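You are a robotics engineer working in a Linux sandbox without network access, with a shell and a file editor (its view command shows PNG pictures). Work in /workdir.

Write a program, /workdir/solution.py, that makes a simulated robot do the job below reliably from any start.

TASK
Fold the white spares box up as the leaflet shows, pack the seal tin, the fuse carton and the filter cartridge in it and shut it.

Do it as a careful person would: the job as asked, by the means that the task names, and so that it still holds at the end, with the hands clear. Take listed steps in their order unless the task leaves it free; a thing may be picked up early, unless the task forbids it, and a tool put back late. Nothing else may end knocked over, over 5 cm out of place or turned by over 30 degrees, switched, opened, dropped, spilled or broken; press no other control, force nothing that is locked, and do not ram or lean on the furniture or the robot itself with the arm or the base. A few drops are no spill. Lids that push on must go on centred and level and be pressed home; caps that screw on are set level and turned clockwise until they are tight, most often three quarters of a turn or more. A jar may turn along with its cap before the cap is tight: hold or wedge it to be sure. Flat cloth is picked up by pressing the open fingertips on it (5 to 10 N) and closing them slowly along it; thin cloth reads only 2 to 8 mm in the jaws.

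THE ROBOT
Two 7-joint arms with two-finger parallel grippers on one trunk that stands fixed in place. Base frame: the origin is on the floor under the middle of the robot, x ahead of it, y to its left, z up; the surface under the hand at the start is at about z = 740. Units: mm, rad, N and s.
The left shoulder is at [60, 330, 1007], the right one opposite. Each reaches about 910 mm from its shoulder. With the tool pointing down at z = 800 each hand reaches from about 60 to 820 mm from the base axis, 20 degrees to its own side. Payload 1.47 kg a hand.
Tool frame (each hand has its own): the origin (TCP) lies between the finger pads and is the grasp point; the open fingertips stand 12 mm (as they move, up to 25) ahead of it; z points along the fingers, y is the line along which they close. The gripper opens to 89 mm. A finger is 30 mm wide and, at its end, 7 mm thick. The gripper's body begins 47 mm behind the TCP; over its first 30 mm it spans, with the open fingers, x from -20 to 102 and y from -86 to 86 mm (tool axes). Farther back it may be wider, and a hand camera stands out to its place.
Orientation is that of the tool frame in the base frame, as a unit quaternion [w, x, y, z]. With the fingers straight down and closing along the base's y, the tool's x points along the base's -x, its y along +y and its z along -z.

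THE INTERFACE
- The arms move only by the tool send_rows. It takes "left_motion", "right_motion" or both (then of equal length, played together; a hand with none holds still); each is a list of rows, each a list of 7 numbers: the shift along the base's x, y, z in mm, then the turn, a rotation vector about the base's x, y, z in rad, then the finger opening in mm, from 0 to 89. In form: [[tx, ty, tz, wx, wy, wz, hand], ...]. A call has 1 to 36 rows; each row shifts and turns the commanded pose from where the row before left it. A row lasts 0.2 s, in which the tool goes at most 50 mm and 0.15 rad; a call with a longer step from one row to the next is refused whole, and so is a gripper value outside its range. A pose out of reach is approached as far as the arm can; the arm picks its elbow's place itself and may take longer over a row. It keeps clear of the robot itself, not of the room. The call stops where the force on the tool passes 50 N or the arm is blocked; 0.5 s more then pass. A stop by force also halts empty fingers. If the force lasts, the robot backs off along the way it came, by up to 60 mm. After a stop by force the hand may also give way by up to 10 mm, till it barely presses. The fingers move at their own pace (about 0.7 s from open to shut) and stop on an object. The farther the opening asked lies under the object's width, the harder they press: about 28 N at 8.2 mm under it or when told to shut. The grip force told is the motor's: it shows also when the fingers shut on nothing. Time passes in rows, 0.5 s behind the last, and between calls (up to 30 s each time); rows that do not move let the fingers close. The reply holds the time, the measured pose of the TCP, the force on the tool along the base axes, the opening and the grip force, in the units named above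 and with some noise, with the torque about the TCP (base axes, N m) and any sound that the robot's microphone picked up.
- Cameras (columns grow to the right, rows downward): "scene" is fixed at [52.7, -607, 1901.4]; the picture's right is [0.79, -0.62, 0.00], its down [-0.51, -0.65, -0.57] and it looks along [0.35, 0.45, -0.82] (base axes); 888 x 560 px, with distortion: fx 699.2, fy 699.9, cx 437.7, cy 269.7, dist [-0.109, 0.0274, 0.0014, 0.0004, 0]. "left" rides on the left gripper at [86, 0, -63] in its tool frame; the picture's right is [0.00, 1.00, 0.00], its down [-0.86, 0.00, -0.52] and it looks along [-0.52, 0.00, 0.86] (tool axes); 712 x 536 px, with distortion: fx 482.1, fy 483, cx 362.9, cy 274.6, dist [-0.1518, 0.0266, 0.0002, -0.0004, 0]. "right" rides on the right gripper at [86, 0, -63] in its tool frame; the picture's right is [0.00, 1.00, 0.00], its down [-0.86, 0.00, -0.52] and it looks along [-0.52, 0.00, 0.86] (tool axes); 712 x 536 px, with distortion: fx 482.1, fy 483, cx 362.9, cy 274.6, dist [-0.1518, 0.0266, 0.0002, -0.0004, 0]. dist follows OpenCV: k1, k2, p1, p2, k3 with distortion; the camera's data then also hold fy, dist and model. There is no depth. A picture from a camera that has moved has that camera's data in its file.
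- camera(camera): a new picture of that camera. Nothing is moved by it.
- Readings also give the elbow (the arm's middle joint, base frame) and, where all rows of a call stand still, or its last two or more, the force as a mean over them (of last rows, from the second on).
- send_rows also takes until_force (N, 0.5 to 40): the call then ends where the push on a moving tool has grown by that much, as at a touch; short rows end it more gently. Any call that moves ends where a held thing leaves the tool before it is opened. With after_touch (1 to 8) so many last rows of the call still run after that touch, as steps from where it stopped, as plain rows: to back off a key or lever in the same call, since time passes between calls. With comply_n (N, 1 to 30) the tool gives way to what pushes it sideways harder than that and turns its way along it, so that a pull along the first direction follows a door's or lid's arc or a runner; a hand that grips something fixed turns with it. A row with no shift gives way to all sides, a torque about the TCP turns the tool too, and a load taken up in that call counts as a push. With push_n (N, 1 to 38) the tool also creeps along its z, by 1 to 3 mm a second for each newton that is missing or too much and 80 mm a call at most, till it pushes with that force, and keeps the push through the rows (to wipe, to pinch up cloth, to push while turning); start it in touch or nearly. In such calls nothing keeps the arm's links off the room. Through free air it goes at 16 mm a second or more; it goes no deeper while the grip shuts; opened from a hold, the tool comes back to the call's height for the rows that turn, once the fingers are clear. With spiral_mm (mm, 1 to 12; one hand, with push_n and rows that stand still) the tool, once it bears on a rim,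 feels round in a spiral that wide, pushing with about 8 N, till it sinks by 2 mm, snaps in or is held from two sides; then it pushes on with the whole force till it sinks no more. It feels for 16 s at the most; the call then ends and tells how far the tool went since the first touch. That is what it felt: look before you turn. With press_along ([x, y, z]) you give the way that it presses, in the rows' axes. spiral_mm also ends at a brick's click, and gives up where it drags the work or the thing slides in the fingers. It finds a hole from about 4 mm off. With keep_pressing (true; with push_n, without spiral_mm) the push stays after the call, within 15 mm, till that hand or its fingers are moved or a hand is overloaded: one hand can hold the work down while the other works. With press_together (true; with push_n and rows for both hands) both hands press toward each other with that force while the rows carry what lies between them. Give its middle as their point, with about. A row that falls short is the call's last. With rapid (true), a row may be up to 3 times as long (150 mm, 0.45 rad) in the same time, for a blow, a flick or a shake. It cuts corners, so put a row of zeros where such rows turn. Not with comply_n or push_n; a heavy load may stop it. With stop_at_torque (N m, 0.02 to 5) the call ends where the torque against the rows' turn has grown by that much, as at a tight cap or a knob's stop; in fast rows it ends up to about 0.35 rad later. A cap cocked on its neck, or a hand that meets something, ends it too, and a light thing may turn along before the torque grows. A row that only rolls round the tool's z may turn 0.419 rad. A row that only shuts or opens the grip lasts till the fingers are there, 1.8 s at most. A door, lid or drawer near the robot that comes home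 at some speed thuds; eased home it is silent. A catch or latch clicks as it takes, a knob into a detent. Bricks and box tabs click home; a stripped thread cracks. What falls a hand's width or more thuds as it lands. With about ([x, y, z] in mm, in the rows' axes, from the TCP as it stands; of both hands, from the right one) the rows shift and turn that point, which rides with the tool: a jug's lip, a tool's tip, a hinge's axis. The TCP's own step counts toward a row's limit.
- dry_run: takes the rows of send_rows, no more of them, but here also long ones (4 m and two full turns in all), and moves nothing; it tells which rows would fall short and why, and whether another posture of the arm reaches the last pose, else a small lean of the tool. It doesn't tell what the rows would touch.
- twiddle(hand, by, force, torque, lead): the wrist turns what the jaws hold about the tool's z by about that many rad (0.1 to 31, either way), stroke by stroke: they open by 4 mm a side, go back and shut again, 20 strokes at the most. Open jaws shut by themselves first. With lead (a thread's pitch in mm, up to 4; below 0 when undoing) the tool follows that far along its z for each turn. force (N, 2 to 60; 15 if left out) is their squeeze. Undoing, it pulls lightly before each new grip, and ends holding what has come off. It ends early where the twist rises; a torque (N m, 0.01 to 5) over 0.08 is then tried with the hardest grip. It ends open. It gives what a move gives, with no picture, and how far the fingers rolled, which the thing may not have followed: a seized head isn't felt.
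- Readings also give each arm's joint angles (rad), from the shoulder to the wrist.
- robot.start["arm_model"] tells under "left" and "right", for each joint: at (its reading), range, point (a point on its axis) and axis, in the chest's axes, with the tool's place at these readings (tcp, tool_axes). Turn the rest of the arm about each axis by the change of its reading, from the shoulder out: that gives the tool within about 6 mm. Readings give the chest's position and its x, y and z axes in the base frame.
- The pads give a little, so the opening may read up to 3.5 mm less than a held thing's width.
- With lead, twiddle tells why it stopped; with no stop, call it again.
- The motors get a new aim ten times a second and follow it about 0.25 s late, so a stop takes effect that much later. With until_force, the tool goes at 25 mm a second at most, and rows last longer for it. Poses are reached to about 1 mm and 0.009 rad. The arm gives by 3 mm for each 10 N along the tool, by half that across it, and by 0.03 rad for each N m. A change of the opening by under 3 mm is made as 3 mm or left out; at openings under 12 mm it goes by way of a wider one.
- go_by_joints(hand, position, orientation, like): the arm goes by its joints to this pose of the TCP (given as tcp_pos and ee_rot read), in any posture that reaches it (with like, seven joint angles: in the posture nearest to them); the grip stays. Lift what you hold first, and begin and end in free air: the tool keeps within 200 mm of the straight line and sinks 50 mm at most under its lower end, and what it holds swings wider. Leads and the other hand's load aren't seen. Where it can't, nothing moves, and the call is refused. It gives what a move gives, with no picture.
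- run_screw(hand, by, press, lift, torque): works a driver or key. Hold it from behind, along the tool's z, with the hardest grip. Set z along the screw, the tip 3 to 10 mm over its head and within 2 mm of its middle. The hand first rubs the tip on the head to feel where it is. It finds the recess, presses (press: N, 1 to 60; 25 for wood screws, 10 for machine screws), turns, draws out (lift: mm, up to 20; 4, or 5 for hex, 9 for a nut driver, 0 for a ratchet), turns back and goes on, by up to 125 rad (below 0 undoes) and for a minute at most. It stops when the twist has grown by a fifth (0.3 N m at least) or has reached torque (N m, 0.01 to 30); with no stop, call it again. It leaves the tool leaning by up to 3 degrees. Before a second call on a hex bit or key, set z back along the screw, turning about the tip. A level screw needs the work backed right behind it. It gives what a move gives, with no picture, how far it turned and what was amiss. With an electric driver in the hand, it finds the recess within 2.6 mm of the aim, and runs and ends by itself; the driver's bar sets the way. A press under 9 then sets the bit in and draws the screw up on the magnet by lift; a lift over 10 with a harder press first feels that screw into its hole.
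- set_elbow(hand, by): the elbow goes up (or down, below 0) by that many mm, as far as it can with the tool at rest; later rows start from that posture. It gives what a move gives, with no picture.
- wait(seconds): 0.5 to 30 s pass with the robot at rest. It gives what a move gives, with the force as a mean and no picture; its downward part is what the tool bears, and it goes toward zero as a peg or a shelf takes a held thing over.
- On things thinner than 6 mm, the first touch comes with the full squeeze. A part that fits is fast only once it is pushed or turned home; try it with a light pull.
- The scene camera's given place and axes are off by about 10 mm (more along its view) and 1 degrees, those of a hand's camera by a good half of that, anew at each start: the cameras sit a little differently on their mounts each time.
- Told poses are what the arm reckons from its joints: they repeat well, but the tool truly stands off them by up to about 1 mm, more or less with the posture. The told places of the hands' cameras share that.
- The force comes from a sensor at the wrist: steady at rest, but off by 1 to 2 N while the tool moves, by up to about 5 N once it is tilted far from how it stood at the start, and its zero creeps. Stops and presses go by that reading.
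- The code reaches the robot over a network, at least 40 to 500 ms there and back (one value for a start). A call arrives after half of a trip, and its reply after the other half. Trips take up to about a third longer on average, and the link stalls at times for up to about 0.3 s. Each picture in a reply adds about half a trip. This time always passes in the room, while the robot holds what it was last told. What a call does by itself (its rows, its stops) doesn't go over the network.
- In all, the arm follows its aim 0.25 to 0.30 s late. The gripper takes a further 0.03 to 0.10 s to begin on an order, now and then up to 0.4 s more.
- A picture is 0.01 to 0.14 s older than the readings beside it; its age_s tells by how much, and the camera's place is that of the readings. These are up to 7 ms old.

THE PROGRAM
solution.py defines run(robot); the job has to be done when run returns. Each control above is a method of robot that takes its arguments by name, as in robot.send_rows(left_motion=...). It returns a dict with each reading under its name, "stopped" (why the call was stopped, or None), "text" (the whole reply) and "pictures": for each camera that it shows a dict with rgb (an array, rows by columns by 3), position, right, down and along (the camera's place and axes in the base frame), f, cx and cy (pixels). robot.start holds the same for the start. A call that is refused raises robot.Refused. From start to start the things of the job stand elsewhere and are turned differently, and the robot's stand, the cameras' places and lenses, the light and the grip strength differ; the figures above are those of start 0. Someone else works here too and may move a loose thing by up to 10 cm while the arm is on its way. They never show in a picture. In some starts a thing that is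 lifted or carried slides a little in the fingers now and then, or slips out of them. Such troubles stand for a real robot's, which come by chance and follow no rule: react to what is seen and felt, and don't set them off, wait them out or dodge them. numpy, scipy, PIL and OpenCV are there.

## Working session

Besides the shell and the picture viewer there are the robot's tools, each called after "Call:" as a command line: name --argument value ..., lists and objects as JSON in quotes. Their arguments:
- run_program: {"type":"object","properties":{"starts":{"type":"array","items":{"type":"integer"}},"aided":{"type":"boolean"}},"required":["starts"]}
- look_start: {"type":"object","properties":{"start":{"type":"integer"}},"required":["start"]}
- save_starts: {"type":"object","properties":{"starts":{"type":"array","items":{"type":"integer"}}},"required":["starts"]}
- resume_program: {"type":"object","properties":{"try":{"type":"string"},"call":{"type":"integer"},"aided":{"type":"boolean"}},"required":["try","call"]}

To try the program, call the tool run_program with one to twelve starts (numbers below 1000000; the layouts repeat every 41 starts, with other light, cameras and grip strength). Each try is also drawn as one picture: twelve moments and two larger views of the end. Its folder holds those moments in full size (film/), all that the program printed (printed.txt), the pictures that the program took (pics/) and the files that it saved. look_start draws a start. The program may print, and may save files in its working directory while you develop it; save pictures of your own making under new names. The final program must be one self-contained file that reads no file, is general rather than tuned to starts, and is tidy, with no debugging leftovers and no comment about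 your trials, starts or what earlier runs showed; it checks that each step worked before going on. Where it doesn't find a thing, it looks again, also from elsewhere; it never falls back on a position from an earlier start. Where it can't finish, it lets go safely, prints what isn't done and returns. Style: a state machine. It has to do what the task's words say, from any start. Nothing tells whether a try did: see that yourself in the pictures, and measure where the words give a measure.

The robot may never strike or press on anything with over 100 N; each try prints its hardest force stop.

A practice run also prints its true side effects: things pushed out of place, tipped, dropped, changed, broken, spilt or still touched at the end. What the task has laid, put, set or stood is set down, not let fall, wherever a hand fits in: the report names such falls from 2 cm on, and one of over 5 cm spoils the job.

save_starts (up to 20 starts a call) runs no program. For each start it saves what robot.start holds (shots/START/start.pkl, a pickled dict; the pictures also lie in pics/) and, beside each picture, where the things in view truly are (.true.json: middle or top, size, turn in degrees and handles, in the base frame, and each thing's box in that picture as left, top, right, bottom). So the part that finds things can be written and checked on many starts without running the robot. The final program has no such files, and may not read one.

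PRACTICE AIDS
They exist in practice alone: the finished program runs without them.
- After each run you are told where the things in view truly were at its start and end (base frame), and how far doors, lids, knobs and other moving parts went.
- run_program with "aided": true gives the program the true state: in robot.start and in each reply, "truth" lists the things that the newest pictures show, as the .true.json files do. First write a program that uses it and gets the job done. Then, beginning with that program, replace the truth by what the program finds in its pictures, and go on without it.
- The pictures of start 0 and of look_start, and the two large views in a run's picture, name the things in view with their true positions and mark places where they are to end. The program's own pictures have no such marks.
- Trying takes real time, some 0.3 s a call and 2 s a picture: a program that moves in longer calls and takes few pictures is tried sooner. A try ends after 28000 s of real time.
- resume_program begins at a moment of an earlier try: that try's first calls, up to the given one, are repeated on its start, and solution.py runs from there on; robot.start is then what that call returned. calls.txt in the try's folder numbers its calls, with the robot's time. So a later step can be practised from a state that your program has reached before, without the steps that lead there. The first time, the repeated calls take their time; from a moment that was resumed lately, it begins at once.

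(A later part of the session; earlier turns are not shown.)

View /workdir/runs/057_start4/film.png

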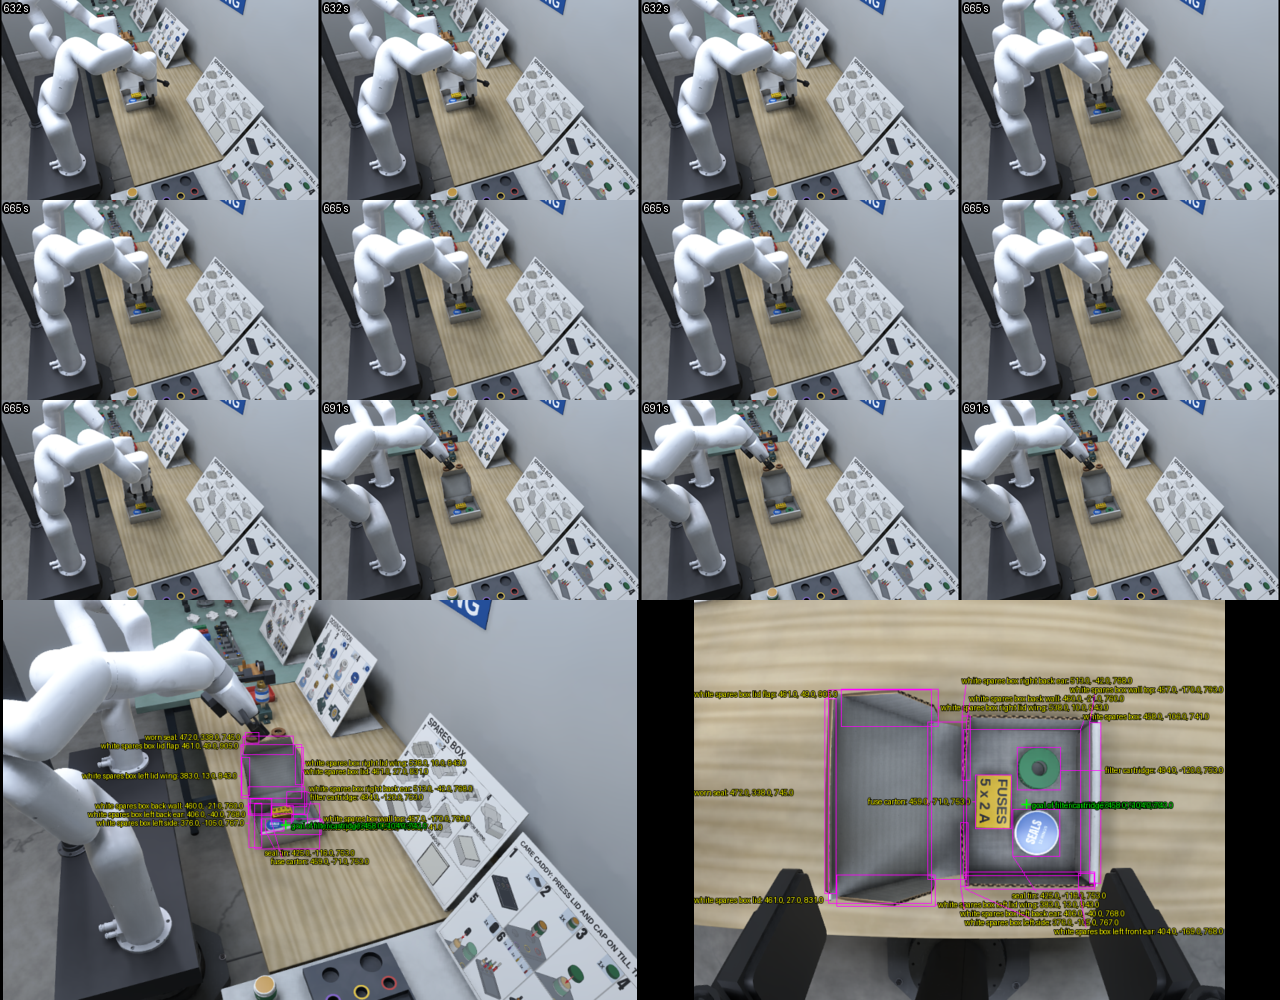

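```bash
cd /workdir && cat src/a_base.py src/f_job.py
```

```text
"""Folds the white spares box, packs the three spares into it and shuts it."""
import re
from collections import Counter, namedtuple
from contextlib import suppress
from functools import partial
from itertools import groupby, permutations, product, takewhile

import cv2
import numpy as np
from scipy.ndimage import distance_transform_edt, gaussian_filter1d
from scipy.optimize import least_squares
from scipy.spatial import cKDTree
from scipy.spatial.transform import Rotation

# ---------------------------------------------------------------- geometry

X, Y, Z = np.eye(3)
TABLE = 740.0
HANDS = ('left', 'right')
OUTWARD = {'left': 1, 'right': -1}
SHOULDER = {hand: np.array([60, 330 * OUTWARD[hand], 1007]) for hand in HANDS}
STIFFNESS = 1.6                         # N/mm, of a fingertip in contact

Pose = namedtuple('Pose', 'p R g')      # TCP, tool axes, finger opening


class Trouble(Exception):
    """A step did not work."""


class OutOfReach(Trouble):
    """A hand fell short of its way."""


def vec(*v):
    return np.array(v, float)


def unit(v):
    v = np.asarray(v, float)
    return v / np.linalg.norm(v)


def sin(deg):
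    return np.sin(np.radians(deg))


def cos(deg):
    return np.cos(np.radians(deg))


def wrap(deg):
    return (deg + 180) % 360 - 180


def beyond(value, limit):
    return np.maximum(value - limit, 0)


def turn(axis, deg):
    return Rotation.from_rotvec(unit(axis) * np.radians(deg)).as_matrix()


def axes(z, x):
    """Axes with the given z, and x as near to the given one as can be."""
    z = unit(z)
    x = unit(x - z * (x @ z))
    return np.column_stack([x, np.cross(z, x), z])


def leaning(toward, deg):
    """Finger direction of a hand whose wrist leans over that way."""
    return -toward * sin(deg) - Z * cos(deg)


def tip_ahead(g):
    """How far the fingertips stand ahead of the TCP at this opening."""
    return float(np.interp(g, [0, 10, 30, 50, 70, 89], [24.6, 25, 24.9, 22.8, 19, 12.1]))


def tip_of(pose, finger=None):
    """Point between the fingertips, or the pad's tip of the finger on the side `finger`."""
    across = 0 if finger is None else np.sign(pose.R[:, 1] @ finger) * pose.g / 2
    return pose.p + pose.R @ vec(0, across, tip_ahead(pose.g))


def tip_at(point, R, g, finger=None):
    """The pose that brings tip_of to this point."""
    return Pose(point - tip_of(Pose(np.zeros(3), R, g), finger), R, g)


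def moved(pose, by, g=None):
    return Pose(pose.p + by, pose.R, pose.g if g is None else g)


def stretch(hand, pose):
    """Distance from shoulder to wrist that a pose takes; the arm has 649 mm."""
    arm = pose.p - 247 * pose.R[:, 2] - SHOULDER[hand]
    along = arm @ pose.R[:, 2]
    return np.hypot(along, np.sqrt(np.sum(arm * arm, axis=-1) - along ** 2) - 76)


def hand_balls(pose):
    """Middles and radii of balls that cover a hand, its camera and its wrist."""
    finger = [(pose.g / 2 + 4, 8, 16), (pose.g / 2 + 8, -18, 18), (pose.g / 2.7 + 38, -50, 18), (25, -68, 32)]
    balls = np.array([*((0, side * y, z, radius) for side in (1, -1) for y, z, radius in finger),
                      *((0, 0, z, 46) for z in range(-100, -290, -45)),
                      (-44, 0, -97, 28), (60, 0, -103, 18), (89, 0, -80, 28)])
    return pose.p + balls[:, :3] @ pose.R.T, balls[:, 3]


def clearance(one, other):
    (p, r), (q, s) = hand_balls(one), hand_balls(other)
    return np.min(np.linalg.norm(p[:, None] - q, axis=-1) - r[:, None] - s)


class Place:
    """Where a thing lies. For the box: the middle of its base, A toward the lid, L to the left of that."""

    def __init__(self, x, y, deg):
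        self.o, self.deg = vec(x, y, TABLE), deg
        self.R = turn(Z, deg)
        self.A, self.L = self.R[:, 0], self.R[:, 1]

    def at(self, a, l, z=0):
        return self.o + self.R @ vec(a, l, z)

    def world(self, points):
        return self.o + points @ self.R.T

    def local(self, points):
        return (points - self.o) @ self.R


# ---------------------------------------------------------------- arms

class Arms:
    """Moves the hands along lists of poses and keeps what they were last told."""

    def __init__(self, robot):
        self.robot = robot
        self.read = dict(robot.start)
        self.aim, self.strain, self.heard = {}, {}, ''
        for hand in HANDS:
            self.aim[hand] = self.pose(hand)._replace(g=min(89.0, self.width(hand)))

    def pose(self, hand):
        w, x, y, z = self.read[hand + '_ee_rot']
        return Pose(vec(*self.read[hand + '_tcp_pos']), Rotation.from_quat([x, y, z, w]).as_matrix(),
                    self.width(hand))

    def width(self, hand):
        return self.read[hand + '_width']

    def force(self, hand):
        return vec(*self.read[hand + '_wrist_force'])

    def sync(self, hand):
        self.aim[hand] = self.pose(hand)._replace(g=self.aim[hand].g)

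    def note(self, reply):
        self.read.update(reply)
        self.heard += str(reply.get('heard', ''))
        for hand in HANDS:
            if any(key.startswith(hand + ' hand out of reach') for key in reply):
                raise OutOfReach('the %s hand cannot reach there' % hand)
        return reply

    def wait(self, seconds):
        self.note(self.robot.wait(seconds=seconds))

    def settle(self, hand, pose):
        """Goes to the pose with the elbow up and the wrist in the middle of its range."""
        x, y, z, w = Rotation.from_matrix(pose.R).as_quat().tolist()
        self.note(self.robot.go_by_joints(hand=hand, position=pose.p.tolist(), orientation=[w, x, y, z],
                                          like=[0.2, -0.5, 0.0, 2.2, -0.1, 0.9, 0.3]))
        self.sync(hand)

    def _stations(self, paths, step, swing):
        """The poses after each row, with equally many for both hands."""
        legs = max(len(path) for path in paths.values())
        paths = {h: [self.aim[h], *path] + [path[-1]] * (legs - len(path)) for h, path in paths.items()}
        out = {h: [] for h in paths}
        for i in range(legs):
            spin = {h: Rotation.from_matrix(p[i + 1].R @ p[i].R.T).as_rotvec() for h, p in paths.items()}
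            rows = max(max(np.linalg.norm(p[i + 1].p - p[i].p) / step, np.linalg.norm(spin[h]) / swing)
                       for h, p in paths.items())
            rows = max(1, int(np.ceil(rows - 1e-6)))
            for h, p in paths.items():
                a, b = p[i], p[i + 1]
                for t in np.arange(1, rows + 1) / rows:
                    R = Rotation.from_rotvec(spin[h] * t).as_matrix() @ a.R
                    out[h].append(Pose(a.p + (b.p - a.p) * t, R, a.g + (b.g - a.g) * t))
        return out

    @staticmethod
    def _rows(start, stations):
        return [[float(v) for v in (*(b.p - a.p), *Rotation.from_matrix(b.R @ a.R.T).as_rotvec(), b.g)]
                for a, b in zip([start, *stations], stations)]

    def send(self, paths, step=40, swing=0.14, rest=0, **options):
        """Plays the paths ({hand: poses}); gives the reason of a stop and what was left undone."""
        todo = self._stations(paths, step, swing)
        todo = {h: s + s[-1:] * rest for h, s in todo.items()}
        while any(todo.values()):
            rows = {h + '_motion': self._rows(self.aim[h], s[:36]) for h, s in todo.items()}
            why = self.note(self.robot.send_rows(**rows, **options))['stopped']
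            if why:
                row = re.search(r'row (\d+)', why)
                done = int(row.group(1)) - 1 if row else 0
                for h, s in todo.items():
                    self.aim[h] = s[min(done, len(s) - 1)]
                    if "on the row's line" in why:
                        way = s[-1].p - s[0].p
                        way = way / max(np.linalg.norm(way), 1e-6)
                        self.aim[h] = moved(self.aim[h], way * ((self.pose(h).p - self.aim[h].p) @ way))
                    else:
                        self.sync(h)
                return why, {h: s[done:] for h, s in todo.items()}
            for h, s in todo.items():
                self.aim[h] = s[:36][-1]
            todo = {h: s[36:] for h, s in todo.items()}
        return None, todo

    def follow(self, paths, **options):
        """Plays the paths to their end; a flap that slips off the fingers is no reason to stop."""
        for _ in range(6):
            why, paths = self.send(paths, **options)
            if why is None:
                return
            if 'left the tool' not in why:
                break
        raise Trouble('the arm was stopped ' + why)

    def go(self, hand, *path, **options):
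        self.follow({hand: list(path)}, **options)

    def shift(self, hand, by, g=None, **options):
        self.go(hand, moved(self.aim[hand], by, g), **options)

    def lower(self, hand, depth, sure, force, step):
        """Creeps down until something is felt, and gives the depth reached. Above `sure` it tries again, harder."""
        top, goal = self.pose(hand).p[2], moved(self.aim[hand], -Z * depth)
        for limit in (force, 2 * force):
            if top - self.pose(hand).p[2] < sure:
                self.send({hand: [goal]}, step=step, until_force=limit)
        return top - self.pose(hand).p[2]

    def press(self, hand, force):
        """Presses straight down, and keeps on pressing until this hand is moved."""
        free, ease = self.force(hand), np.zeros(3)
        self.strain[hand] = -Z * force / STIFFNESS
        for rows in (4, 3, 2):
            self.note(self.robot.send_rows(
                **{hand + '_motion': [[*(ease / rows).tolist(), 0, 0, 0, float(self.aim[hand].g)]] * rows},
                push_n=force, keep_pressing=True, press_along=[0.0, 0.0, -1.0]))
            self.strain[hand] += ease
            sideways = (self.force(hand) - free) * vec(1, 1, 0)
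            if np.linalg.norm(sideways) < 2:
                break
            ease = sideways / STIFFNESS
        self.sync(hand)

    def release(self, *hands):
        """Takes presses back the way they were built up, so that nothing is dragged along."""
        paths = {h: [moved(self.aim[h], Z * 8 - self.strain.pop(h))] for h in hands if h in self.strain}
        if paths:
            self.follow(paths, step=12)
        for hand in paths:
            self.sync(hand)

    @staticmethod
    def heading(hand, R):
        """Which way the camera side points, counted without a jump over the wrist's whole range."""
        upright = Rotation.align_vectors([-Z], [R[:, 2]])[0].apply(R[:, 0])
        shift = 25 * OUTWARD[hand]
        return wrap(np.degrees(np.arctan2(upright[1], upright[0])) + shift) - shift

    def route(self, hand, goal, over, wide):
        """Up to the height `over`, across in a bow that is so wide, and down to the goal."""
        start = self.aim[hand]
        a, b = (moved(p, Z * max(0, TABLE + over - tip_of(p)[2])) for p in (start, goal))
        first, last = self.heading(hand, a.R), self.heading(hand, b.R)
        path = [a]
        for t in (0.25, 0.5, 0.75):
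            z = unit(a.R[:, 2] * (1 - t) + b.R[:, 2] * t)
            level = axes(-Z, turn(Z, first + (last - first) * t) @ X)
            R = Rotation.align_vectors([z], [-Z])[0].as_matrix() @ level
            bow = vec(0, OUTWARD[hand], 0.5) * wide
            path.append(Pose(a.p + (b.p - a.p) * t + bow, R, a.g + (b.g - a.g) * t))
        return path + [b, goal]

    def risk(self, plan):
        """A cost that grows as the hands come near each other in these moves."""
        now, cost = dict(self.aim), 0
        for paths in plan:
            for poses in zip(*self._stations(paths, 30, 0.15).values()):
                now.update(zip(paths, poses))
                cost += beyond(22, clearance(*now.values())) ** 2
        return cost

    def travel(self, goals, over=90):
        """Takes the hands ({hand: pose}) through free air: together or in turn, whichever keeps them apart."""
        self.release(*goals)
        turns = [[list(goals)], *([[hand] for hand in order] for order in permutations(goals) if len(goals) > 1)]
        ways = list(product(turns, (0, 100)))
        while True:
            plans = [[{h: self.route(h, goals[h], over, wide) for h in hands} for hands in order] for order, wide in ways]
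            best = np.argmin([self.risk(plan) + 50 * rank for rank, plan in enumerate(plans)])
            try:
                for paths in plans[best]:
                    self.follow(paths, step=48, swing=0.145)
                return
            except OutOfReach:
                del ways[best]
                if len(ways) < len(turns):
                    raise
            finally:
                for hand in goals:
                    self.sync(hand)


# ---------------------------------------------------------------- the job

OTHER = {'left': 'right', 'right': 'left'}
PARKED = {hand: looking_down(430, 420 * OUTWARD[hand], 460, 0, 10) for hand in HANDS}
OVERVIEW = {'left': looking_down(540, 250, 500), 'right': looking_down(540, -170, 500)}
SURVEY = {'left': [looking_down(500, 280, 420, 80, 22), looking_down(520, 90, 420, -80)],
          'right': [looking_down(470, -120, 400, -80, 26), looking_down(500, 70, 420, 80)]}
SEARCH = [('right', -40, 80), ('right', -440, -80), ('right', -260, 80), ('left', 420, 80), ('left', 140, -80)]
HAND_HIGH = np.vstack([patch(-50, 50, -86, 86, pitch=50), patch(50, 115, -20, 20, pitch=40)])
WALLS = np.vstack([patch(-57, -57, -78, 78, pitch=4), patch(62, 62, -78, 78, pitch=4),
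                   patch(-57, 62, -78, -78, pitch=4), patch(-57, 62, 78, 78, pitch=4)])


class Job:
    """A state machine: each state is a method that names the next state."""

    # For each state: how often it may be entered, and where to go on after trouble in it.
    STATES = {
        'survey': (3, 'survey'),
        'inspect_tray': (30, 'inspect_tray'),
        'plan': (20, 'inspect_tray'),
        'make_room': (8, 'inspect_tray'),
        'drag': (9, 'inspect_tray'),
        'raise_sides': (4, 'inspect_tray'),
        'fold_ears': (3, 'inspect_tray'),
        'raise_front': (3, 'inspect_tray'),
        'roll_front': (4, 'inspect_tray'),
        'pack': (12, 'inspect_tray'),
        'inspect_lid': (12, 'inspect_lid'),
        'turn_tray': (4, 'inspect_lid'),
        'crease': (3, 'inspect_lid'),
        'raise_lid': (3, 'inspect_lid'),
        'close_lid': (3, 'inspect_shut'),
        'tuck_lid': (4, 'inspect_shut'),
        'inspect_shut': (8, 'inspect_shut'),
    }

    def __init__(self, robot):
        self.robot, self.arms = robot, Arms(robot)
        self.lenses = {hand: Lens() for hand in HANDS}
        self.box = self.room = self.way = self.needed = self.todo = self.carried = None
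        self.spares = {}
        self.undone = ['folding the box', 'packing the spares', 'shutting the lid']

    def run(self, state='survey'):
        visits, troubles = Counter(), Counter()
        while state != 'done':
            visits[state] += 1
            limit, after_trouble = self.STATES[state]
            if visits[state] > limit or troubles[state] > 4:
< truncated lines 373-468 >
...       if coloured(views, SPARES[name], place.world(SPARES[name].body) + Z * 20) > 0.08:
            return True
        self.search([name])
        return False

    # ---- handling the spares

    def points_of(self, names):
        return np.vstack([self.spares[name].world(SPARES[name].body) for name in names])

    def grip_for(self, name):
        """The best hand and heading to take a spare with, and the room that the fingers have then."""
        spare, place = SPARES[name], self.spares[name]
        others = self.points_of([other for other in SPARES if other != name])
        if 'folding the box' not in self.undone:
            others = np.vstack([others, self.box.world(WALLS)])
        choices = []
        for hand in HANDS:
            for heading in range(-90, 91, 10) if spare.round else wrap(place.deg + vec(90, -90)):
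                room = finger_room(name, place, heading, others)
                cost = beyond(10, room) ** 2 + (heading / 45) ** 2 + beyond(abs(heading), 130)
                cost += 10 * self.room.crowding(place.o[None], Place(*place.o[:2], heading).world(HAND_HIGH))
                reach = stretch(hand, over_spare(place.o, heading, spare.width, 75))
                cost += beyond(reach, 620) ** 2 + 50 * ((place.o[1] - self.box.o[1] - 80) * OUTWARD[hand] < 0)
                choices.append((cost, hand, heading, room))
        return min(choices)[1:]

    def first_to_take(self, name):
        """This spare, or else the neighbour that leaves the fingers no room at it."""
        if self.grip_for(name)[2] > 2:
            return name
        others = [other for other in SPARES if other != name and not self.packed(other)]
        return min(others, key=lambda other: gap(self.points_of([name]), self.points_of([other])), default=name)

    def take(self, name):
        """Looks at a spare from close by and grips it. Tells whether it was still there."""
        arms, width, place = self.arms, SPARES[name].width, self.spares[name]
        hand, heading, _ = self.grip_for(name)
        arms.travel({hand: over_spare(place.o, heading, width, 75, width + 24),
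                     OTHER[hand]: self.watching(OTHER[hand], 280)}, over=100)
        if not self.revisit(name, hand) or np.linalg.norm(self.spares[name].o - place.o) > 12:
            return False
        heading += 0 if SPARES[name].round else wrap(2 * (self.spares[name].deg - place.deg)) / 2
        point = self.spares[name].o
        arms.go(hand, *(over_spare(point, heading, width, z, width + 12) for z in (70, 27)), step=20)
        if arms.lower(hand, 20, 17, force=3, step=4) < 15:
            raise Trouble('the fingers came down on something')
        arms.shift(hand, 0 * Z, width - 9, rest=3)
        if abs(arms.width(hand) - width) > 4.5:
            raise Trouble('the %s is not between the fingers' % name)
        self.carried = hand, name, point, heading
        return True

    def carry(self, *stations):
        """Takes the spare through these (point, heading, height of its underside)."""
        hand, name, _, _ = self.carried
        width = SPARES[name].width
        why, _ = self.arms.send({hand: [over_spare(point, heading, width, z + 7) for point, heading, z in stations]},
                                step=24, swing=0.12)
        if self.arms.width(hand) < width - 6:
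            self.carried = None
            raise Trouble('the %s slipped out of the fingers' % name)
        if why:
            raise Trouble('the arm was stopped ' + why)

    def set_down(self, point, heading):
        """Lowers the spare until it stands, lets go and looks where it is."""
        arms, (hand, name, _, _) = self.arms, self.carried
        self.carry((point, heading, 28))
        if arms.lower(hand, 33, 21, force=2.5, step=2.5) < 11:
            raise Trouble('the %s came down on something' % name)
        arms.shift(hand, 0 * Z, SPARES[name].width + 7, rest=2)
        self.carried, self.spares[name] = None, Place(*point[:2], heading + 90)
        arms.go(hand, over_spare(point, heading, SPARES[name].width, 60, SPARES[name].width + 7),
                over_spare(point, heading, SPARES[name].width, 90, 89), step=20)

    def put_back(self):
        if self.carried:
            _, _, point, heading = self.carried
            hand = self.carried[0]
            self.carry((tip_of(self.arms.aim[hand]) * (1, 1, 0) + Z * TABLE, heading, 64), (point, heading, 64))
            self.set_down(point, heading)

    def packed(self, name):
        a, l, _ = self.box.local(self.points_of([name])).T
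        return a.min() > -52 and a.max() < 60 and abs(l).max() < 72

    def spot_in_tray(self, name):
        """The spare's own place in the tray, or the nearest one that is still free."""
        spare = SPARES[name]
        others = [other for other in SPARES if other != name]
        others = np.vstack([WALLS, self.box.local(self.points_of(others))])
        spots = np.vstack([[*spare.spot, 0], patch(-26, 38, -36, 36, pitch=4)])
        fingers = patch(-15, 15, -spare.width / 2 - 14, spare.width / 2 + 14, pitch=5)
        room = gap(spots[:, None] + np.vstack([spare.body @ turn(Z, 90).T, fingers]), others)
        return self.box.world(spots[np.argmin(np.linalg.norm(spots - spots[0], axis=1) + 30 * beyond(4, room))])

    # ---- the states

    def survey(self):
        """Finds the blank, the spares and the free table, and learns how the cameras sit."""
        arms = self.arms
        arms.follow({hand: [Pose(vec(400, 260 * OUTWARD[hand], 1130), arms.aim[hand].R, 89)] for hand in HANDS})
        for hand in HANDS:
            arms.settle(hand, OVERVIEW[hand])
        views = [self.view(hand) for hand in HANDS]
        for hand in HANDS:
            for pose in SURVEY[hand]:
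                arms.travel({hand: pose, OTHER[hand]: PARKED[OTHER[hand]]}, over=300)
                views.append(self.view(hand))
        box = match_box(views, FLAT, vec(540, 60, TABLE), 300, range(-180, 180, 4))
        self.box = fit_box(views, FLAT, box, (14, 7, 5, 4, 3), list(self.lenses.values()))
        if np.mean([showing(views, part, self.box) for part in FLAT]) < 0.6:
            raise Trouble('the blank is not to be seen')
        self.room = Room(views, self.box)
        self.search([name for name in SPARES if not self.spot(name, views)])
        self.room.measure(self.spares)
        return 'plan'

    def inspect_tray(self):
        """Looks how far the tray has come, which checks the last step and tells the next one."""
        views, parts = self.locate('lid', ('front', 'sides', 'rim'), 125, -70, 35)
        box, across = self.box, {-1: views[:1], 1: views[1:]}
        for name, place in list(self.spares.items()):
            self.spot(name, views, place.o, 150)
        if bare(views, box.world(patch(-138, -130, -60, 60))) < 0.3:
            self.todo = [side for side in (-1, 1) if bare(views, box.world(patch(-40, 40, side * 104, side * 122))) < 0.8]
            if self.todo:
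                return 'plan' if len(self.todo) == 2 else 'raise_sides'
            self.todo = [(side, end) for side in (1, -1) for end in (-1, 1)
                         if bare(across[side], box.world(patch(end * 96, end * 106, side * 85, side * 85, 30, 2))) < 0.6]
            return 'fold_ears' if self.todo else 'raise_front'
        rolled = 'rim' in parts and bare(views, box.world(patch(-110, -90, -60, 60))) > 0.8
        if not rolled or 'click' not in self.arms.heard:
            return 'roll_front'
        self.finished('folding the box')
        return 'pack'

    def plan(self):
        """Decides whether the blank can be folded where it lies, and what is in the way."""
        goal = self.room.place_to_fold(self.box, self.spares)
        self.way = [] if goal is self.box else self.room.way(self.box, goal, BLANK, self.spares)
        self.needed = np.vstack([goal.world(FOLD_LOW), *(place.world(BLANK) for place in self.way)])
        self.todo = [name for name, hit in zip(self.spares, in_way(self.needed[:, :2], self.spares)) if hit]
        if self.todo:
            return 'make_room'
        self.todo = [-1, 1]
        return 'drag' if self.way else 'raise_sides'

    def make_room(self):
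        name = self.first_to_take(self.todo[0])
        if self.take(name):
            hand, _, point, heading = self.carried
            aside = self.room.spot_aside(hand, name, self.spares, self.needed)
            self.carry((point, heading, 28), (aside, heading, 28))
            self.set_down(aside, heading)
        return 'inspect_tray'

    def drag(self):
        """Slides the blank along its way, as far as the wrists can turn with it."""
        way = list(takewhile(lambda place: abs(place.deg - self.way[0].deg) < 62, self.way))
        way = way[:1] + way[:0:-3][::-1]
        middle = Place(*np.mean([numbers(way[0]), numbers(way[-1])], axis=0))
        self.arms.travel({hand: on_blank(hand, way[0], middle, 25) for hand in HANDS}, over=130)
        self.confirm(FLAT)
        slide_blank(self.arms, way)
        self.box = Place(*way[-1].o[:2], wrap(way[-1].deg))
        return 'inspect_tray'

    def raise_sides(self):
        for side in self.todo:
            hand, holder = HAND_AT[side], HAND_AT[-side]
            self.arms.travel({hand: side_wall(self.box, side).above(), holder: over_base(self.box, side)})
            self.confirm(('front', 'lid'))
            hold(self.arms, holder, 26)
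            stand_up(self.arms, hand, side_wall(self.box, side), 156)
        return 'inspect_tray'

    def fold_ears(self):
        arms, box = self.arms, self.box
        for side, ears in groupby(self.todo, key=lambda ear: ear[0]):
            hand, holder, ends = HAND_AT[side], HAND_AT[-side], [end for _, end in ears]
            arms.travel({hand: over_ear(box, side, ends[0]), holder: over_base(box, side)})
            self.confirm(('front', 'lid'))
            hold(arms, holder, 26)
            for end in ends:
                arms.travel({hand: over_ear(box, side, end)}, over=75)
                fold_ear(arms, box, side, end)
            straighten(arms, box, side)
        return 'inspect_tray'

    def raise_front(self):
        self.arms.travel({'right': inner_wall(self.box).above(), 'left': behind_front(self.box)})
        self.confirm(('front', 'lid'))
        hold(self.arms, 'left', 28)
        crease_front(self.arms, self.box)
        return 'inspect_tray'

    def roll_front(self):
        arms, box = self.arms, self.box
        arms.travel({'right': before_front(box), 'left': on_back_ears(box, 80, 89)}, over=120)
        self.confirm(('lid',), ['left'])
        hold_sides(arms, box)
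        roll_inner_wall(arms, box)
        press_tabs(arms, box)
        return 'inspect_tray'

    def pack(self):
        loose = [name for name in SPARES if not self.packed(name)]
        if not loose:
            self.finished('packing the spares')
            return 'turn_tray'
        name = self.first_to_take(loose[0])
        if self.take(name):
            hand, _, point, heading = self.carried
            spot, way = self.spot_in_tray(name), self.box.o - point
            before = point + unit(way) * beyond(np.linalg.norm(way), 150)
            self.carry((point, heading, 28), (before, heading, 28), (before, heading, 64), (spot, self.box.deg, 64))
            self.confirm(('lid',), [OTHER[hand]])
            self.set_down(spot, self.box.deg)
            self.revisit(name, hand, CARD)
        return 'pack'

    def inspect_lid(self):
        """Looks how far the lid has come, which checks the last step and tells the next one."""
        views, parts = self.locate('rim', ('lid',), 150, 85, 85)
        box = self.box
        if 'lid' in parts and self.room.place_to_shut(box) is not box:
            return 'turn_tray'
        self.todo = [side for side in (1, -1) if bare(views, box.world(patch(175, 205, side * 100, side * 112))) < 0.8]
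        self.todo += [0] * int(bare(views, box.world(patch(272, 275, -45, 45))) < 0.5)
        return 'crease' if self.todo else 'raise_lid'

    def turn_tray(self):
        """Takes the tray by its front wall and swings it round, so that both hands reach its lid."""
        arms = self.arms
        way = self.room.way(self.box, self.room.place_to_shut(self.box), TRAY, {})
        arms.travel({'right': on_front_wall(self.box, 70, 32), 'left': self.watching('left', 280)}, over=100)
        self.confirm(('lid',), ['left'])
        pinch_front(arms, self.box)
        arms.go('right', *(on_front_wall(place, 31, 0) for place in way[:0:-3][::-1]), step=12, swing=0.07)
        unpinch(arms)
        self.box = way[-1]
        return 'inspect_lid'

    def crease(self):
        """Folds the wings (sides 1 and -1) and the tuck (0) while the lid still lies flat."""
        arms, box = self.arms, self.box
        flaps = [wing(box, side) if side else tuck(box) for side in self.todo]
        arms.travel({'left': flaps[0].above(), 'right': over_lid(box)})
        hold(arms, 'right', 26)
        for side, flap in zip(self.todo, flaps):
            if flap is not flaps[0]:
                arms.travel({'left': flap.above()})
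            if side:
                stand_up(arms, 'left', flap, 172)
            else:
                crease_tuck(arms, box)
        return 'inspect_lid'

    def raise_lid(self):
        arms, box = self.arms, self.box
        arms.travel({'right': on_front_wall(box, 70, 32, l=-55), 'left': on_wing(box, 0, 30, 55)}, over=100)
        pinch_front(arms, box, -55)
        swing_lid(arms, box)
        unpinch(arms)
        return 'close_lid'

    def close_lid(self):
        bring_lid_over(self.arms, self.box)
        self.todo = []
        return 'tuck_lid'

    def tuck_lid(self):
        arms, box = self.arms, self.box
        if self.todo == ['tuck']:
            arms.travel({'left': astride_lid(box, 132), 'right': thumb(box, -115, 115, 12)}, over=190)
        tuck_in(arms, box)
        press_lid(arms, box)
        return 'inspect_shut'

    def inspect_shut(self):
        """A shut lid hides the spares, and lets the front wall's top be seen from behind at a low angle."""
        target = self.box.at(-30, 0, RIM)
        goals = {'left': looking(self.box.at(230, 0, 280), target), 'right': looking(self.box.at(-40, 0, 400), target)}
        views = self.look(goals, over=200)
        box = fit_box(views[1:], ['rim'], self.box, (14, 7, 3))
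        if showing(views[1:], 'rim', box) > 0.7:
            self.box = box
        print('front', showing(views[:1], 'front top', self.box), showing(views[1:], 'front top', self.box), showing(views[1:], 'rim', box))
        if any(coloured(views, spare, self.box.world(patch(-55, 60, -72, 72, 23, 4))) > 0.02 for spare in SPARES.values()):
            return 'close_lid'
        if showing(views[:1], 'front top', self.box) > 0.5:
            self.finished('shutting the lid')
            return 'done'
        self.todo = ['tuck']
        return 'tuck_lid'


def run(robot):
    Job(robot).run()
```

```bash
cd /workdir && cat src/dbg.py dev/log.py dev/rv.py && ls runs/057_start4 runs/057_start4/film runs/057_start4/pics | head -80
```

```text
# ---- development aids
import pickle, sys, traceback
_print=print
def print(*a):
    with open('dbg.txt','a') as fh: _print(*a,file=fh)
    if str(a[0]).startswith(('Not done','The box is')): _print(*a)
_calls=[0]; _prev=[]; TRUTH={}
def spy(robot):
    class S:
        start=robot.start; Refused=robot.Refused
        def __getattr__(s,n):
            f=getattr(robot,n)
            def g(**kw):
                r=f(**kw); _calls[0]+=1
                st=[fr.name for fr in traceback.extract_stack()[:-1] if fr.filename.endswith('solution.py') and fr.name not in('run','send','follow','go','w','<lambda>','<listcomp>','note')]
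                d={k:v for k,v in r.items() if k not in('pictures','text')}; d['stack']=st; d['box']=numbers(JOB.box) if JOB.box else None
                with open('log.pkl','ab') as fh: pickle.dump((_calls[0],n,kw,d),fh)
                for t in r.get('truth',[]): TRUTH[t['name']]=t
                if r.get('heard'): print('   heard #%d'%_calls[0],r['heard'],st[-2:])
                why=r.get('stopped')
                if why and 'as much as was asked' not in why and 'left the tool' not in why: print('   STOP #%d'%_calls[0],why[:90],st[-3:])
                return r
            return g
    return S()
def ang(T):
    s=['%s=%.0f'%(''.join(w[0] for w in n.split()[3:]).upper() if len(n.split())>4 else n.split()[3],t['now']) for n,t in sorted(T.items()) if 'now' in t and abs(t['now'])>=1 and n.startswith('white')]
    b=T.get('white spares box')
    if b: s+=['@%.0f,%.0f,%.0f'%(*b['centre'][:2],wrap(b['yaw']+90))]+(['TILT%s'%b['tilt']] if b['tilt'] else [])
    return s
def _wrap(name):
    f=getattr(Job,name)
    def w(self):
        try: nxt=f(self)
        except Trouble: nxt='!'; raise
        finally:
            a=ang(TRUTH); e=''
            b=TRUTH.get('white spares box')
            if b and self.box and name.startswith(('inspect','survey')): e='err %.0f,%.0f,%.1f'%(*(self.box.o[:2]-b['centre'][:2]),wrap(self.box.deg-b['yaw']-90))
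            print('%s #%d t%.0f %s'%(name,_calls[0],self.arms.read['time_s'],e),' '.join(x for x in a if x not in _prev)); _prev[:]=a
            with open('state_%03d.pkl'%_calls[0],'wb') as fh: pickle.dump(dict(lens={h:(l.fix,l.gain) for h,l in self.lenses.items()},box=self.box and numbers(self.box),spares={n:numbers(p) for n,p in self.spares.items()},undone=self.undone,heard=self.arms.heard),fh)
            if name=='survey' and self.room:
                with open('room.pkl','wb') as fh: pickle.dump((np.packbits(self.room.open),self.room.edge,{n:numbers(p) for n,p in self.spares.items()}),fh)
        return nxt
    setattr(Job,name,w)
for _n in Job.STATES: _wrap(_n)
def run(robot):
    global JOB
    JOB=Job(spy(robot)); JOB.run()
# dev/log.py RUN a b : the calls a..b of a run
import sys; sys.path.insert(0,'/workdir/dev')
from logs import *
def wrap(d): return (d+180)%360-180
def ang(T):
    s=['%s=%.0f'%(''.join(w[0] for w in n.split()[3:]).upper() if len(n.split())>4 else n.split()[3],t['now']) for n,t in sorted(T.items()) if 'now' in t and abs(t['now'])>=1 and n.startswith('white')]
    b=T.get('white spares box')
    if b: s+=['@%.0f,%.0f,%.0f'%(*b['centre'][:2],wrap(b['yaw']+90))]+(['TILT%s'%b['tilt']] if b['tilt'] else [])
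    s+=['%s@%.0f,%.0f,%.0f'%(n.split()[1][:4],*t['centre'][:2],t['centre'][2]-740) for n,t in T.items() if n in('seal tin','fuse carton','filter cartridge')]
    return s
if __name__=='__main__':
  T={}; prev=[]; a,b=int(sys.argv[2]),int(sys.argv[3])
  for n,name,kw,r in logs(sys.argv[1]):
    for t in r.get('truth',[]): T[t['name']]=t
    now=ang(T)
    if a<=n<=b and name!='camera':
        bx=r['box']; R=Rotation.from_euler('z',bx[2] if bx is not None else 0,degrees=True).as_matrix(); o=np.array([*bx[:2],740]) if bx is not None else 0
        s='%d t%.0f %s'%(n,r['time_s'],'.'.join(r['stack'][-2:]))
        for h in('left','right'):
            if h+'_motion' in kw or kw.get('hand')==h:
                w=r[h+'_width']; tip=r[h+'_tcp_pos']+q2R(r[h+'_ee_rot'])[:,2]*np.interp(w,[0,10,30,50,70,89],[24.6,25,24.9,22.8,19,12.1])
                s+=' |%s %s f=%s w%.1f'%(h[0],','.join('%.0f'%v for v in (tip-o)@R),','.join('%.0f'%v for v in np.array(r[h+'_wrist_force'])@R),w)
        print(s,'STOP' if r.get('stopped') else '',r.get('heard',''),'|',' '.join(w for w in now if w not in prev))
    if name!='camera' or not a<=n<=b: prev=now
# helpers to replay a run's pictures
import sys,pickle; sys.path.insert(0,'/workdir/dev')
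from data import *
exec(''.join(open(f).read() for f in sorted(glob.glob('/workdir/src/[a-f]_*.py'))))
def state(run,n):
    fs=sorted(glob.glob('/workdir/runs/%s/state_*.pkl'%run)); f=[f for f in fs if int(f[-7:-4])<=n] or fs[:1]
    return pickle.load(open(f[-1],'rb'))
def lenses(run,n=999):
    L={h:Lens() for h in HANDS}
    for h,(fix,gain) in state(run,n)['lens'].items(): L[h].fix,L[h].gain=fix,gain
    return L
def views(run,*ns):
    L=lenses(run); out=[]
    for n in ns:
        fs=[f for f in sorted(glob.glob('/workdir/runs/%s/pics/*.png'%run),key=lambda f:int(f.split('/')[-1].split('_')[0])) if '/000_' not in f]
        f=fs[[c[0] for c in cams(run)].index(n)]
        out.append(View(load(f),L[f.split('_')[-1][:-4]]))
    return out
from functools import lru_cache
@lru_cache
def cams(run):
    return [(n,kw['camera'],r['stack'],r['box']) for n,name,kw,r in logs(run) if name=='camera']
def px(v,P):
    x,y,_=np.moveaxis(v.sights(P),-1,0); k1,k2,p1,p2,k3=v.dist; r2=x*x+y*y; rad=1+r2*(k1+r2*k2)
    return np.stack([v.focal[0]*x*rad+v.centre[0],v.focal[1]*y*rad+v.centre[1]],-1)[r2<1.7]
def draw(v,*sets):
    im=v.rgb.clip(0,255).astype(np.uint8).copy()
    for P,c in sets:
        for q in px(v,P): cv2.circle(im,(int(round(q[0])),int(round(q[1]))),2,c,-1)
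    return im
def save(ims,cols=2,scale=1.0,f='/workdir/tmp/a.png'):
    ims=list(ims); ims+=[ims[0]*0]*(-len(ims)%cols)
    W=np.vstack([np.hstack(ims[i:i+cols]) for i in range(0,len(ims),cols)])
    cv2.imwrite(f,cv2.resize(W,None,fx=scale,fy=scale,interpolation=cv2.INTER_AREA)[...,::-1])
runs/057_start4:
calls.txt
dbg.txt
film
film.png
log.pkl
pics
printed.txt
room.pkl
solution.py
state_026.pkl

runs/057_start4/film:
00_632s.png
01_632s.png
02_632s.png
03_665s.png
04_665s.png
05_665s.png
06_665s.png
07_665s.png
08_665s.png
09_691s.png
10_691s.png
11_691s.png

runs/057_start4/pics:
430_left.json
430_left.png
431_right.json
431_right.png
```

```bash
cd /workdir && sed -n 45,150p src/f_job.py && cat src/d_fold.py
```

```text
        self.undone = ['folding the box', 'packing the spares', 'shutting the lid']

    def run(self, state='survey'):
        visits, troubles = Counter(), Counter()
        while state != 'done':
            visits[state] += 1
            limit, after_trouble = self.STATES[state]
            if visits[state] > limit or troubles[state] > 4:
                print('Giving up at %s.' % state)
                break
            try:
                state = getattr(self, state)()
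            except (Trouble, self.robot.Refused) as trouble:
                print('Trouble in %s: %s' % (state, trouble))
                troubles[state] += 1
                self.back_off()
                state = after_trouble
        self.back_off()
        print('Not done: %s.' % ', '.join(self.undone) if self.undone else 'The box is folded, packed and shut.')

    def finished(self, step):
        self.undone = [other for other in self.undone if other != step]

    def back_off(self):
        """Sets down what is carried, lets go of all else and takes the hands clear."""
        arms = self.arms

        def let_go(hand):
            if arms.width(hand) > arms.aim[hand].g + 2:
                arms.shift(hand, 0 * Z, min(89, arms.width(hand) + 16), rest=2)

        steps = [lambda: arms.release(*HANDS), self.put_back, *(partial(let_go, hand) for hand in HANDS),
                 lambda: arms.travel(PARKED, over=200), *(partial(arms.settle, h, PARKED[h]) for h in HANDS)]
        for step in steps:
            for hand in HANDS:
                arms.sync(hand)
            with suppress(Trouble, self.robot.Refused):
                step()

    # ---- looking

    def view(self, hand):
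        return View(self.robot.camera(camera=hand)['pictures'][hand], self.lenses[hand])

    def look(self, goals, over=130):
        """Takes both hands to these poses, with the arms well set, and gives their views."""
        self.arms.travel(goals, over)
        for hand in HANDS:
            self.arms.settle(hand, goals[hand])
        return [self.view(hand) for hand in HANDS]

    def watching(self, hand, aside, eye=35, target=35):
        return looking(self.box.at(eye, 0, 450) + Y * aside * OUTWARD[hand], self.box.at(target, 0))

    def locate(self, sure, maybe, aside, eye, target):
        """Finds the box by a part that is sure to show; gives both hands' views and which other parts show too."""
        for goals, half in (({h: self.watching(h, aside, eye, target) for h in HANDS}, 140), (OVERVIEW, 280)):
            views = self.look(goals)
            box = fit_box(views, [sure], self.box, (14, 7, 3))
            if showing(views, sure, box) < 0.7:
                box = match_box(views, [sure], self.box.o, half, self.box.deg + np.arange(-48, 49, 3))
                box = fit_box(views, [sure], box, (14, 7, 3))
            if showing(views, sure, box) < 0.7:
                continue
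            parts = [part for part in maybe if showing(views, part, box) > 0.6]
            expected, self.box = self.box, fit_box(views, [sure, *parts], box, (4, 3))
            if goals is OVERVIEW or np.linalg.norm(self.box.o - expected.o) > 40:
                raise Trouble('the box is not where it was left')
            return views, parts
        raise Trouble('the box is not to be seen')

    def confirm(self, parts, hands=HANDS):
        if any(shifted(self.view(hand), parts, self.box) for hand in hands):
            raise Trouble('the box has moved')

    def spot(self, name, views, middle=vec(520, 0, 0), half=560, floor=0):
        """Notes where a spare shows best in these views; tells whether it does."""
        spare = SPARES[name]
        found = [(misfit, place) for view in views for misfit, place in view.spares(spare, middle, half, floor)
                 if misfit < (1.3 if spare.round else 2.2) and self.room.on_table(place)]
        if found:
            self.spares[name] = min(found, key=lambda item: item[0])[1]
        return bool(found)

    def search(self, names):
        """Looks from one place after another until all these spares are found."""
        for hand, y, heading in SEARCH:
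            if not names:
                return
            self.arms.travel({hand: looking_down(self.room.edge + 190, y, 410, heading, 27),
                              OTHER[hand]: PARKED[OTHER[hand]]}, over=250)
            views = [self.view(hand)]
            names = [name for name in SPARES if not self.spot(name, views) and name in names]
        if names:
            raise Trouble('not to be seen: ' + ', '.join(names))

    def revisit(self, name, hand, floor=0):
        """Checks a spare's place, and searches if it is gone. Under glare only a little of its colour shows."""
        place, views = self.spares[name], []
        for camera in (hand, OTHER[hand]):
            views.append(self.view(camera))
            if self.spot(name, views[-1:], place.o, 130, floor):
                return True
        if coloured(views, SPARES[name], place.world(SPARES[name].body) + Z * 20) > 0.08:
            return True
        self.search([name])


# ---------------------------------------------------------------- folding the tray
# The blank lies with its lid away from the robot. One hand holds it down, the other one folds.

MID = CARD / 2                          # height of the creases over the table
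HAND_AT = {1: 'left', -1: 'right'}


class Flap(namedtuple('Flap', 'hinge out length camera')):
    """A point under a panel's crease, the way out to its edge, and the camera's side of the hand that folds it."""

    def pad(self, out, z, lean, g, finger=1):
        """The tip of the outer (or, with -1, the inner) pad at this place beside the crease."""
        R = axes(leaning(self.out, lean), self.camera)
        return tip_at(self.hinge + self.out * out + Z * z, R, g, self.out * finger)

    def above(self):
        return self.pad(self.length + 8, 25, 5, 45)


def over_hold(point, toward, lean, camera, g):
    return tip_at(point + Z * 25, axes(leaning(toward, lean), camera), g)


def hold(arms, hand, force):
    """Comes down from a pose of over_hold and keeps the card pressed."""
    arms.shift(hand, -Z * 13, step=12)
    arms.press(hand, force)


def bear_on(arms, hand, way, push, free):
    """Moves on along `way` until the finger pushes with about that force."""
    for _ in range(4):
        felt = (free - arms.force(hand)) @ way
        if abs(felt - push) < 1.2:
            return
        arms.shift(hand, way * np.clip((push - felt) / STIFFNESS, -4, 5), step=2)
    if (free - arms.force(hand)) @ way < push / 2:
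        raise Trouble('the finger found no edge to bear on')


def roll_up(arms, hand, flap):
    """Takes the pad, and by friction the edge that it bears on, up round the flap's crease."""
    start = tip_of(arms.aim[hand], flap.out) - flap.hinge
    radius, floor, g = start @ flap.out, start[2], arms.aim[hand].g
    arms.go(hand, *(flap.pad(radius * cos(t), floor + radius * sin(t), 5 + t / 4, g) for t in range(5, 51, 5)), step=6)
    return floor


def lift_flap(arms, hand, flap, push=10):
    """Lays a pad against the edge of a flap that lies flat, and rolls it up."""
    arms.go(hand, flap.pad(flap.length + 8, 4, 5, 45), step=12)
    free = arms.force(hand)
    arms.lower(hand, 7, tip_of(arms.pose(hand), flap.out)[2] - TABLE - 2, force=2, step=0.8)
    down = moved(arms.aim[hand], -Z * 1.2 - flap.out)
    arms.go(hand, down, moved(down, -flap.out * (6 + push / STIFFNESS)), step=2.5)
    bear_on(arms, hand, -flap.out, push, free)
    return roll_up(arms, hand, flap), free


def fold_over(arms, hand, flap, top, g=45):
    """Lets a lifted flap sink back, gets under its edge and pushes it round to the angle `top`."""
    r = flap.length

    def pushing(t):
        lean = np.interp(t, [40, 90, 150], [10, 18, 28])
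        under = np.interp(t, [20, 80, 110, 150], [11, 14, 13, 6])
        if t > 90 - lean:
            out, z = (r - under) * cos(t), (r - under) * sin(t)
        else:
            out, z = r * cos(t) - under * sin(lean), r * sin(t) - under * cos(lean)
        return flap.pad(out + MID * sin(t), max(3.5, MID + z - MID * cos(t)), lean, np.interp(t, [90, 130], [g, 14]))

    arms.go(hand, flap.pad(r * cos(50) + 10, r * sin(50) + 6, 15, g), flap.pad(r + 8, 30, 10, g),
            flap.pad(r + 6, 3.5, 10, g), step=14)
    arms.go(hand, *map(pushing, range(10, min(top, 140) + 1, 10)), step=8)
    if top > 140:
        arms.go(hand, pushing(top), step=2)


def stand_up(arms, hand, flap, top):
    """Folds a flat flap so far over that it springs back to about upright."""
    lift_flap(arms, hand, flap)
    fold_over(arms, hand, flap, top)
    r = flap.length
    arms.go(hand, flap.pad(-22, r - 14, 25, 20), flap.pad(2, r - 5, 20, 45), flap.pad(22, r + 8, 20, 45), step=12)


def side_wall(box, side):
    return Flap(box.at(0, side * 81.5), box.L * side, 49.5, box.A)


def over_base(box, side):
    """Where the other hand holds while this side is worked on."""
    return over_hold(box.at(0, -side * 12), -box.L * side, 25, -box.L * side, 50)


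def at_ear(box, side, end, along, inward, back=0):
    """The inner pad's tip beside an ear's crease, with the outer finger just outside the side wall."""
    out = box.L * side
    g = max(12, (inward + 7) / cos(22))
    point = box.at(end * (63 + along), side * (81.5 - inward), max(8, 3.5 + g * sin(22)))
    R = axes(leaning(out, 22), box.A)
    return tip_at(point - R[:, 2] * back, R, g, -out)


def over_ear(box, side, end):
    return at_ear(box, side, end, 56, -36, 65)


def fold_ear(arms, box, side, end):
    """Sweeps an ear round with the inner finger, while the outer one backs the side wall."""
    sweep = [(56, -10), (54, 6), (47, 20), (37, 30), (22, 37), (0, 37), (-22, 31), (-38, 23)]
    for path, step in (([(56, -36, 2)], 15), (sweep, 9), ([(-52, 26), (-78, 26), (-78, 26, 55)], 14)):
        arms.go(HAND_AT[side], *(at_ear(box, side, end, *p) for p in path), step=step)


def straighten(arms, box, side):
    """Pushes a side wall upright again, which its ears have levered outward."""
    path = [(30, 60), (24, 35), (0, 35), (20, 38), (24, 70)]
    arms.go(HAND_AT[side], *(side_wall(box, side).pad(*p, 20, 30) for p in path), step=15)


def inner_wall(box):
    return Flap(box.at(-118, 0), -box.A, 52.5, box.L)


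def front_wall(box):
    return Flap(box.at(-66.5, 0), -box.A, 58, box.L)


def behind_front(box):
    """Where the left hand holds while the front wall is raised."""
    return over_hold(box.at(32, 0), box.A, 30, box.L, 0)


def crease_front(arms, box):
    """Creases the top of the front wall, then the wall's foot."""
    wall = front_wall(box)
    floor, free = lift_flap(arms, 'right', inner_wall(box), 8)
    fold_over(arms, 'right', inner_wall(box), 110)
    arms.go('right', wall.pad(63, 34, 8, 65), wall.pad(63, 5, 5, 65), step=9)
    arms.go('right', wall.pad(63, floor + 0.3, 5, 65), step=2)
    arms.shift('right', box.A * 9, step=2.5)
    bear_on(arms, 'right', box.A, 9, free)
    roll_up(arms, 'right', wall)
    fold_over(arms, 'right', wall, 90, 65)
    arms.go('right', wall.pad(45, 45, 20, 65), wall.pad(60, 100, 20, 65), step=15)


def on_back_ears(box, z, g):
    return tip_at(box.at(68, 0, z), axes(leaning(box.A, 15), box.A), g)


def hold_sides(arms, box):
    """Presses both back ears down, which stands the sides upright and levels the front ears."""
    arms.go('left', on_back_ears(box, 60, 89), step=12)
    arms.go('left', on_back_ears(box, 55, 86), on_back_ears(box, 49.5, 70), step=1.5)
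    arms.press('left', 13)


def rolling(box, out, z, lean, g, aside=0):
    """The right hand's inner pad at the front wall. Leaning `aside`, it leaves room for the left hand."""
    R = turn(box.A, aside) @ axes(leaning(-box.A, lean), box.L)
    return tip_at(box.at(-66.5 - out, -25, z + 15 * sin(aside)), R, g, box.A)


def before_front(box):
    return rolling(box, 66, 112, 25, 60)


def roll_inner_wall(arms, box):
    """Rolls the inner wall over the ears with one finger, while the other one backs the front wall."""
    def round_crease(t, r):
        out, z = -8 - r * cos(t) - MID * sin(t), 53 - r * sin(t) + MID * cos(t)
        lean = np.interp(t, [0, 30, 65], [30, 22, 0])
        return rolling(box, out, z, lean, (2.5 - out) / cos(lean))

    arms.go('right', rolling(box, 66, 74, 25, 60), step=25)
    arms.go('right', *(rolling(box, *p, 28, 62) for p in [(48, 74), (24, 78), (0, 78), (-25, 75), (-44, 68)]), step=7)
    arms.go('right', *(round_crease(t, 36 + t / 20) for t in range(-10, 61, 10)), step=5)
    squeeze = [(-31, 19, 34, 0), (-33, 13, 36, 10), (-35, 6, 38, 22), (-27, 6, 30, 22), (-20, 6, 22, 22), (-4, 6, 0, 22)]
    arms.go('right', *(rolling(box, out, z, 0, g, aside) for out, z, g, aside in squeeze), step=3, rest=2)
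    if arms.width('right') > 13:
        raise Trouble('the inner wall did not come down')


def on_wall_top(box, z, aside=0):
    return tip_at(box.at(-62, 52 + aside, z + 15 * sin(40)), axes(leaning(box.L, 40), box.L), 0)


def press_tabs(arms, box):
    """The left hand presses the front wall's top, while the right one lets the tabs find their slots."""
    arms.release('left')
    arms.go('left', on_back_ears(box, 90, 89), step=20)
    arms.go('left', moved(on_wall_top(box, 105, 50), box.A * 70), on_wall_top(box, 80, 15), on_wall_top(box, 60))
    for force in (27, 36):
        arms.press('left', force)
        for g in (0, 17):
            arms.shift('right', 0 * Z, g, rest=3)
        if 'click' in arms.heard:
            break
    arms.go('right', rolling(box, -19, 10, 0, 32, 22), rolling(box, -19, 70, 0, 32, 22), step=15)
    arms.release('left')


def fold_poses(box):
    """The poses in folding that take the longest reach."""
    for side in (1, -1):
        yield HAND_AT[side], over_ear(box, side, 1)
        yield HAND_AT[side], at_ear(box, side, 1, 47, 20)
        yield HAND_AT[-side], over_base(box, side)
    yield 'left', behind_front(box)
    yield 'left', on_back_ears(box, 80, 89)
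    yield 'right', rolling(box, -35, 6, 0, 38)
    yield 'right', over_spare(box.at(34, 0), box.deg, 56, 70)
```

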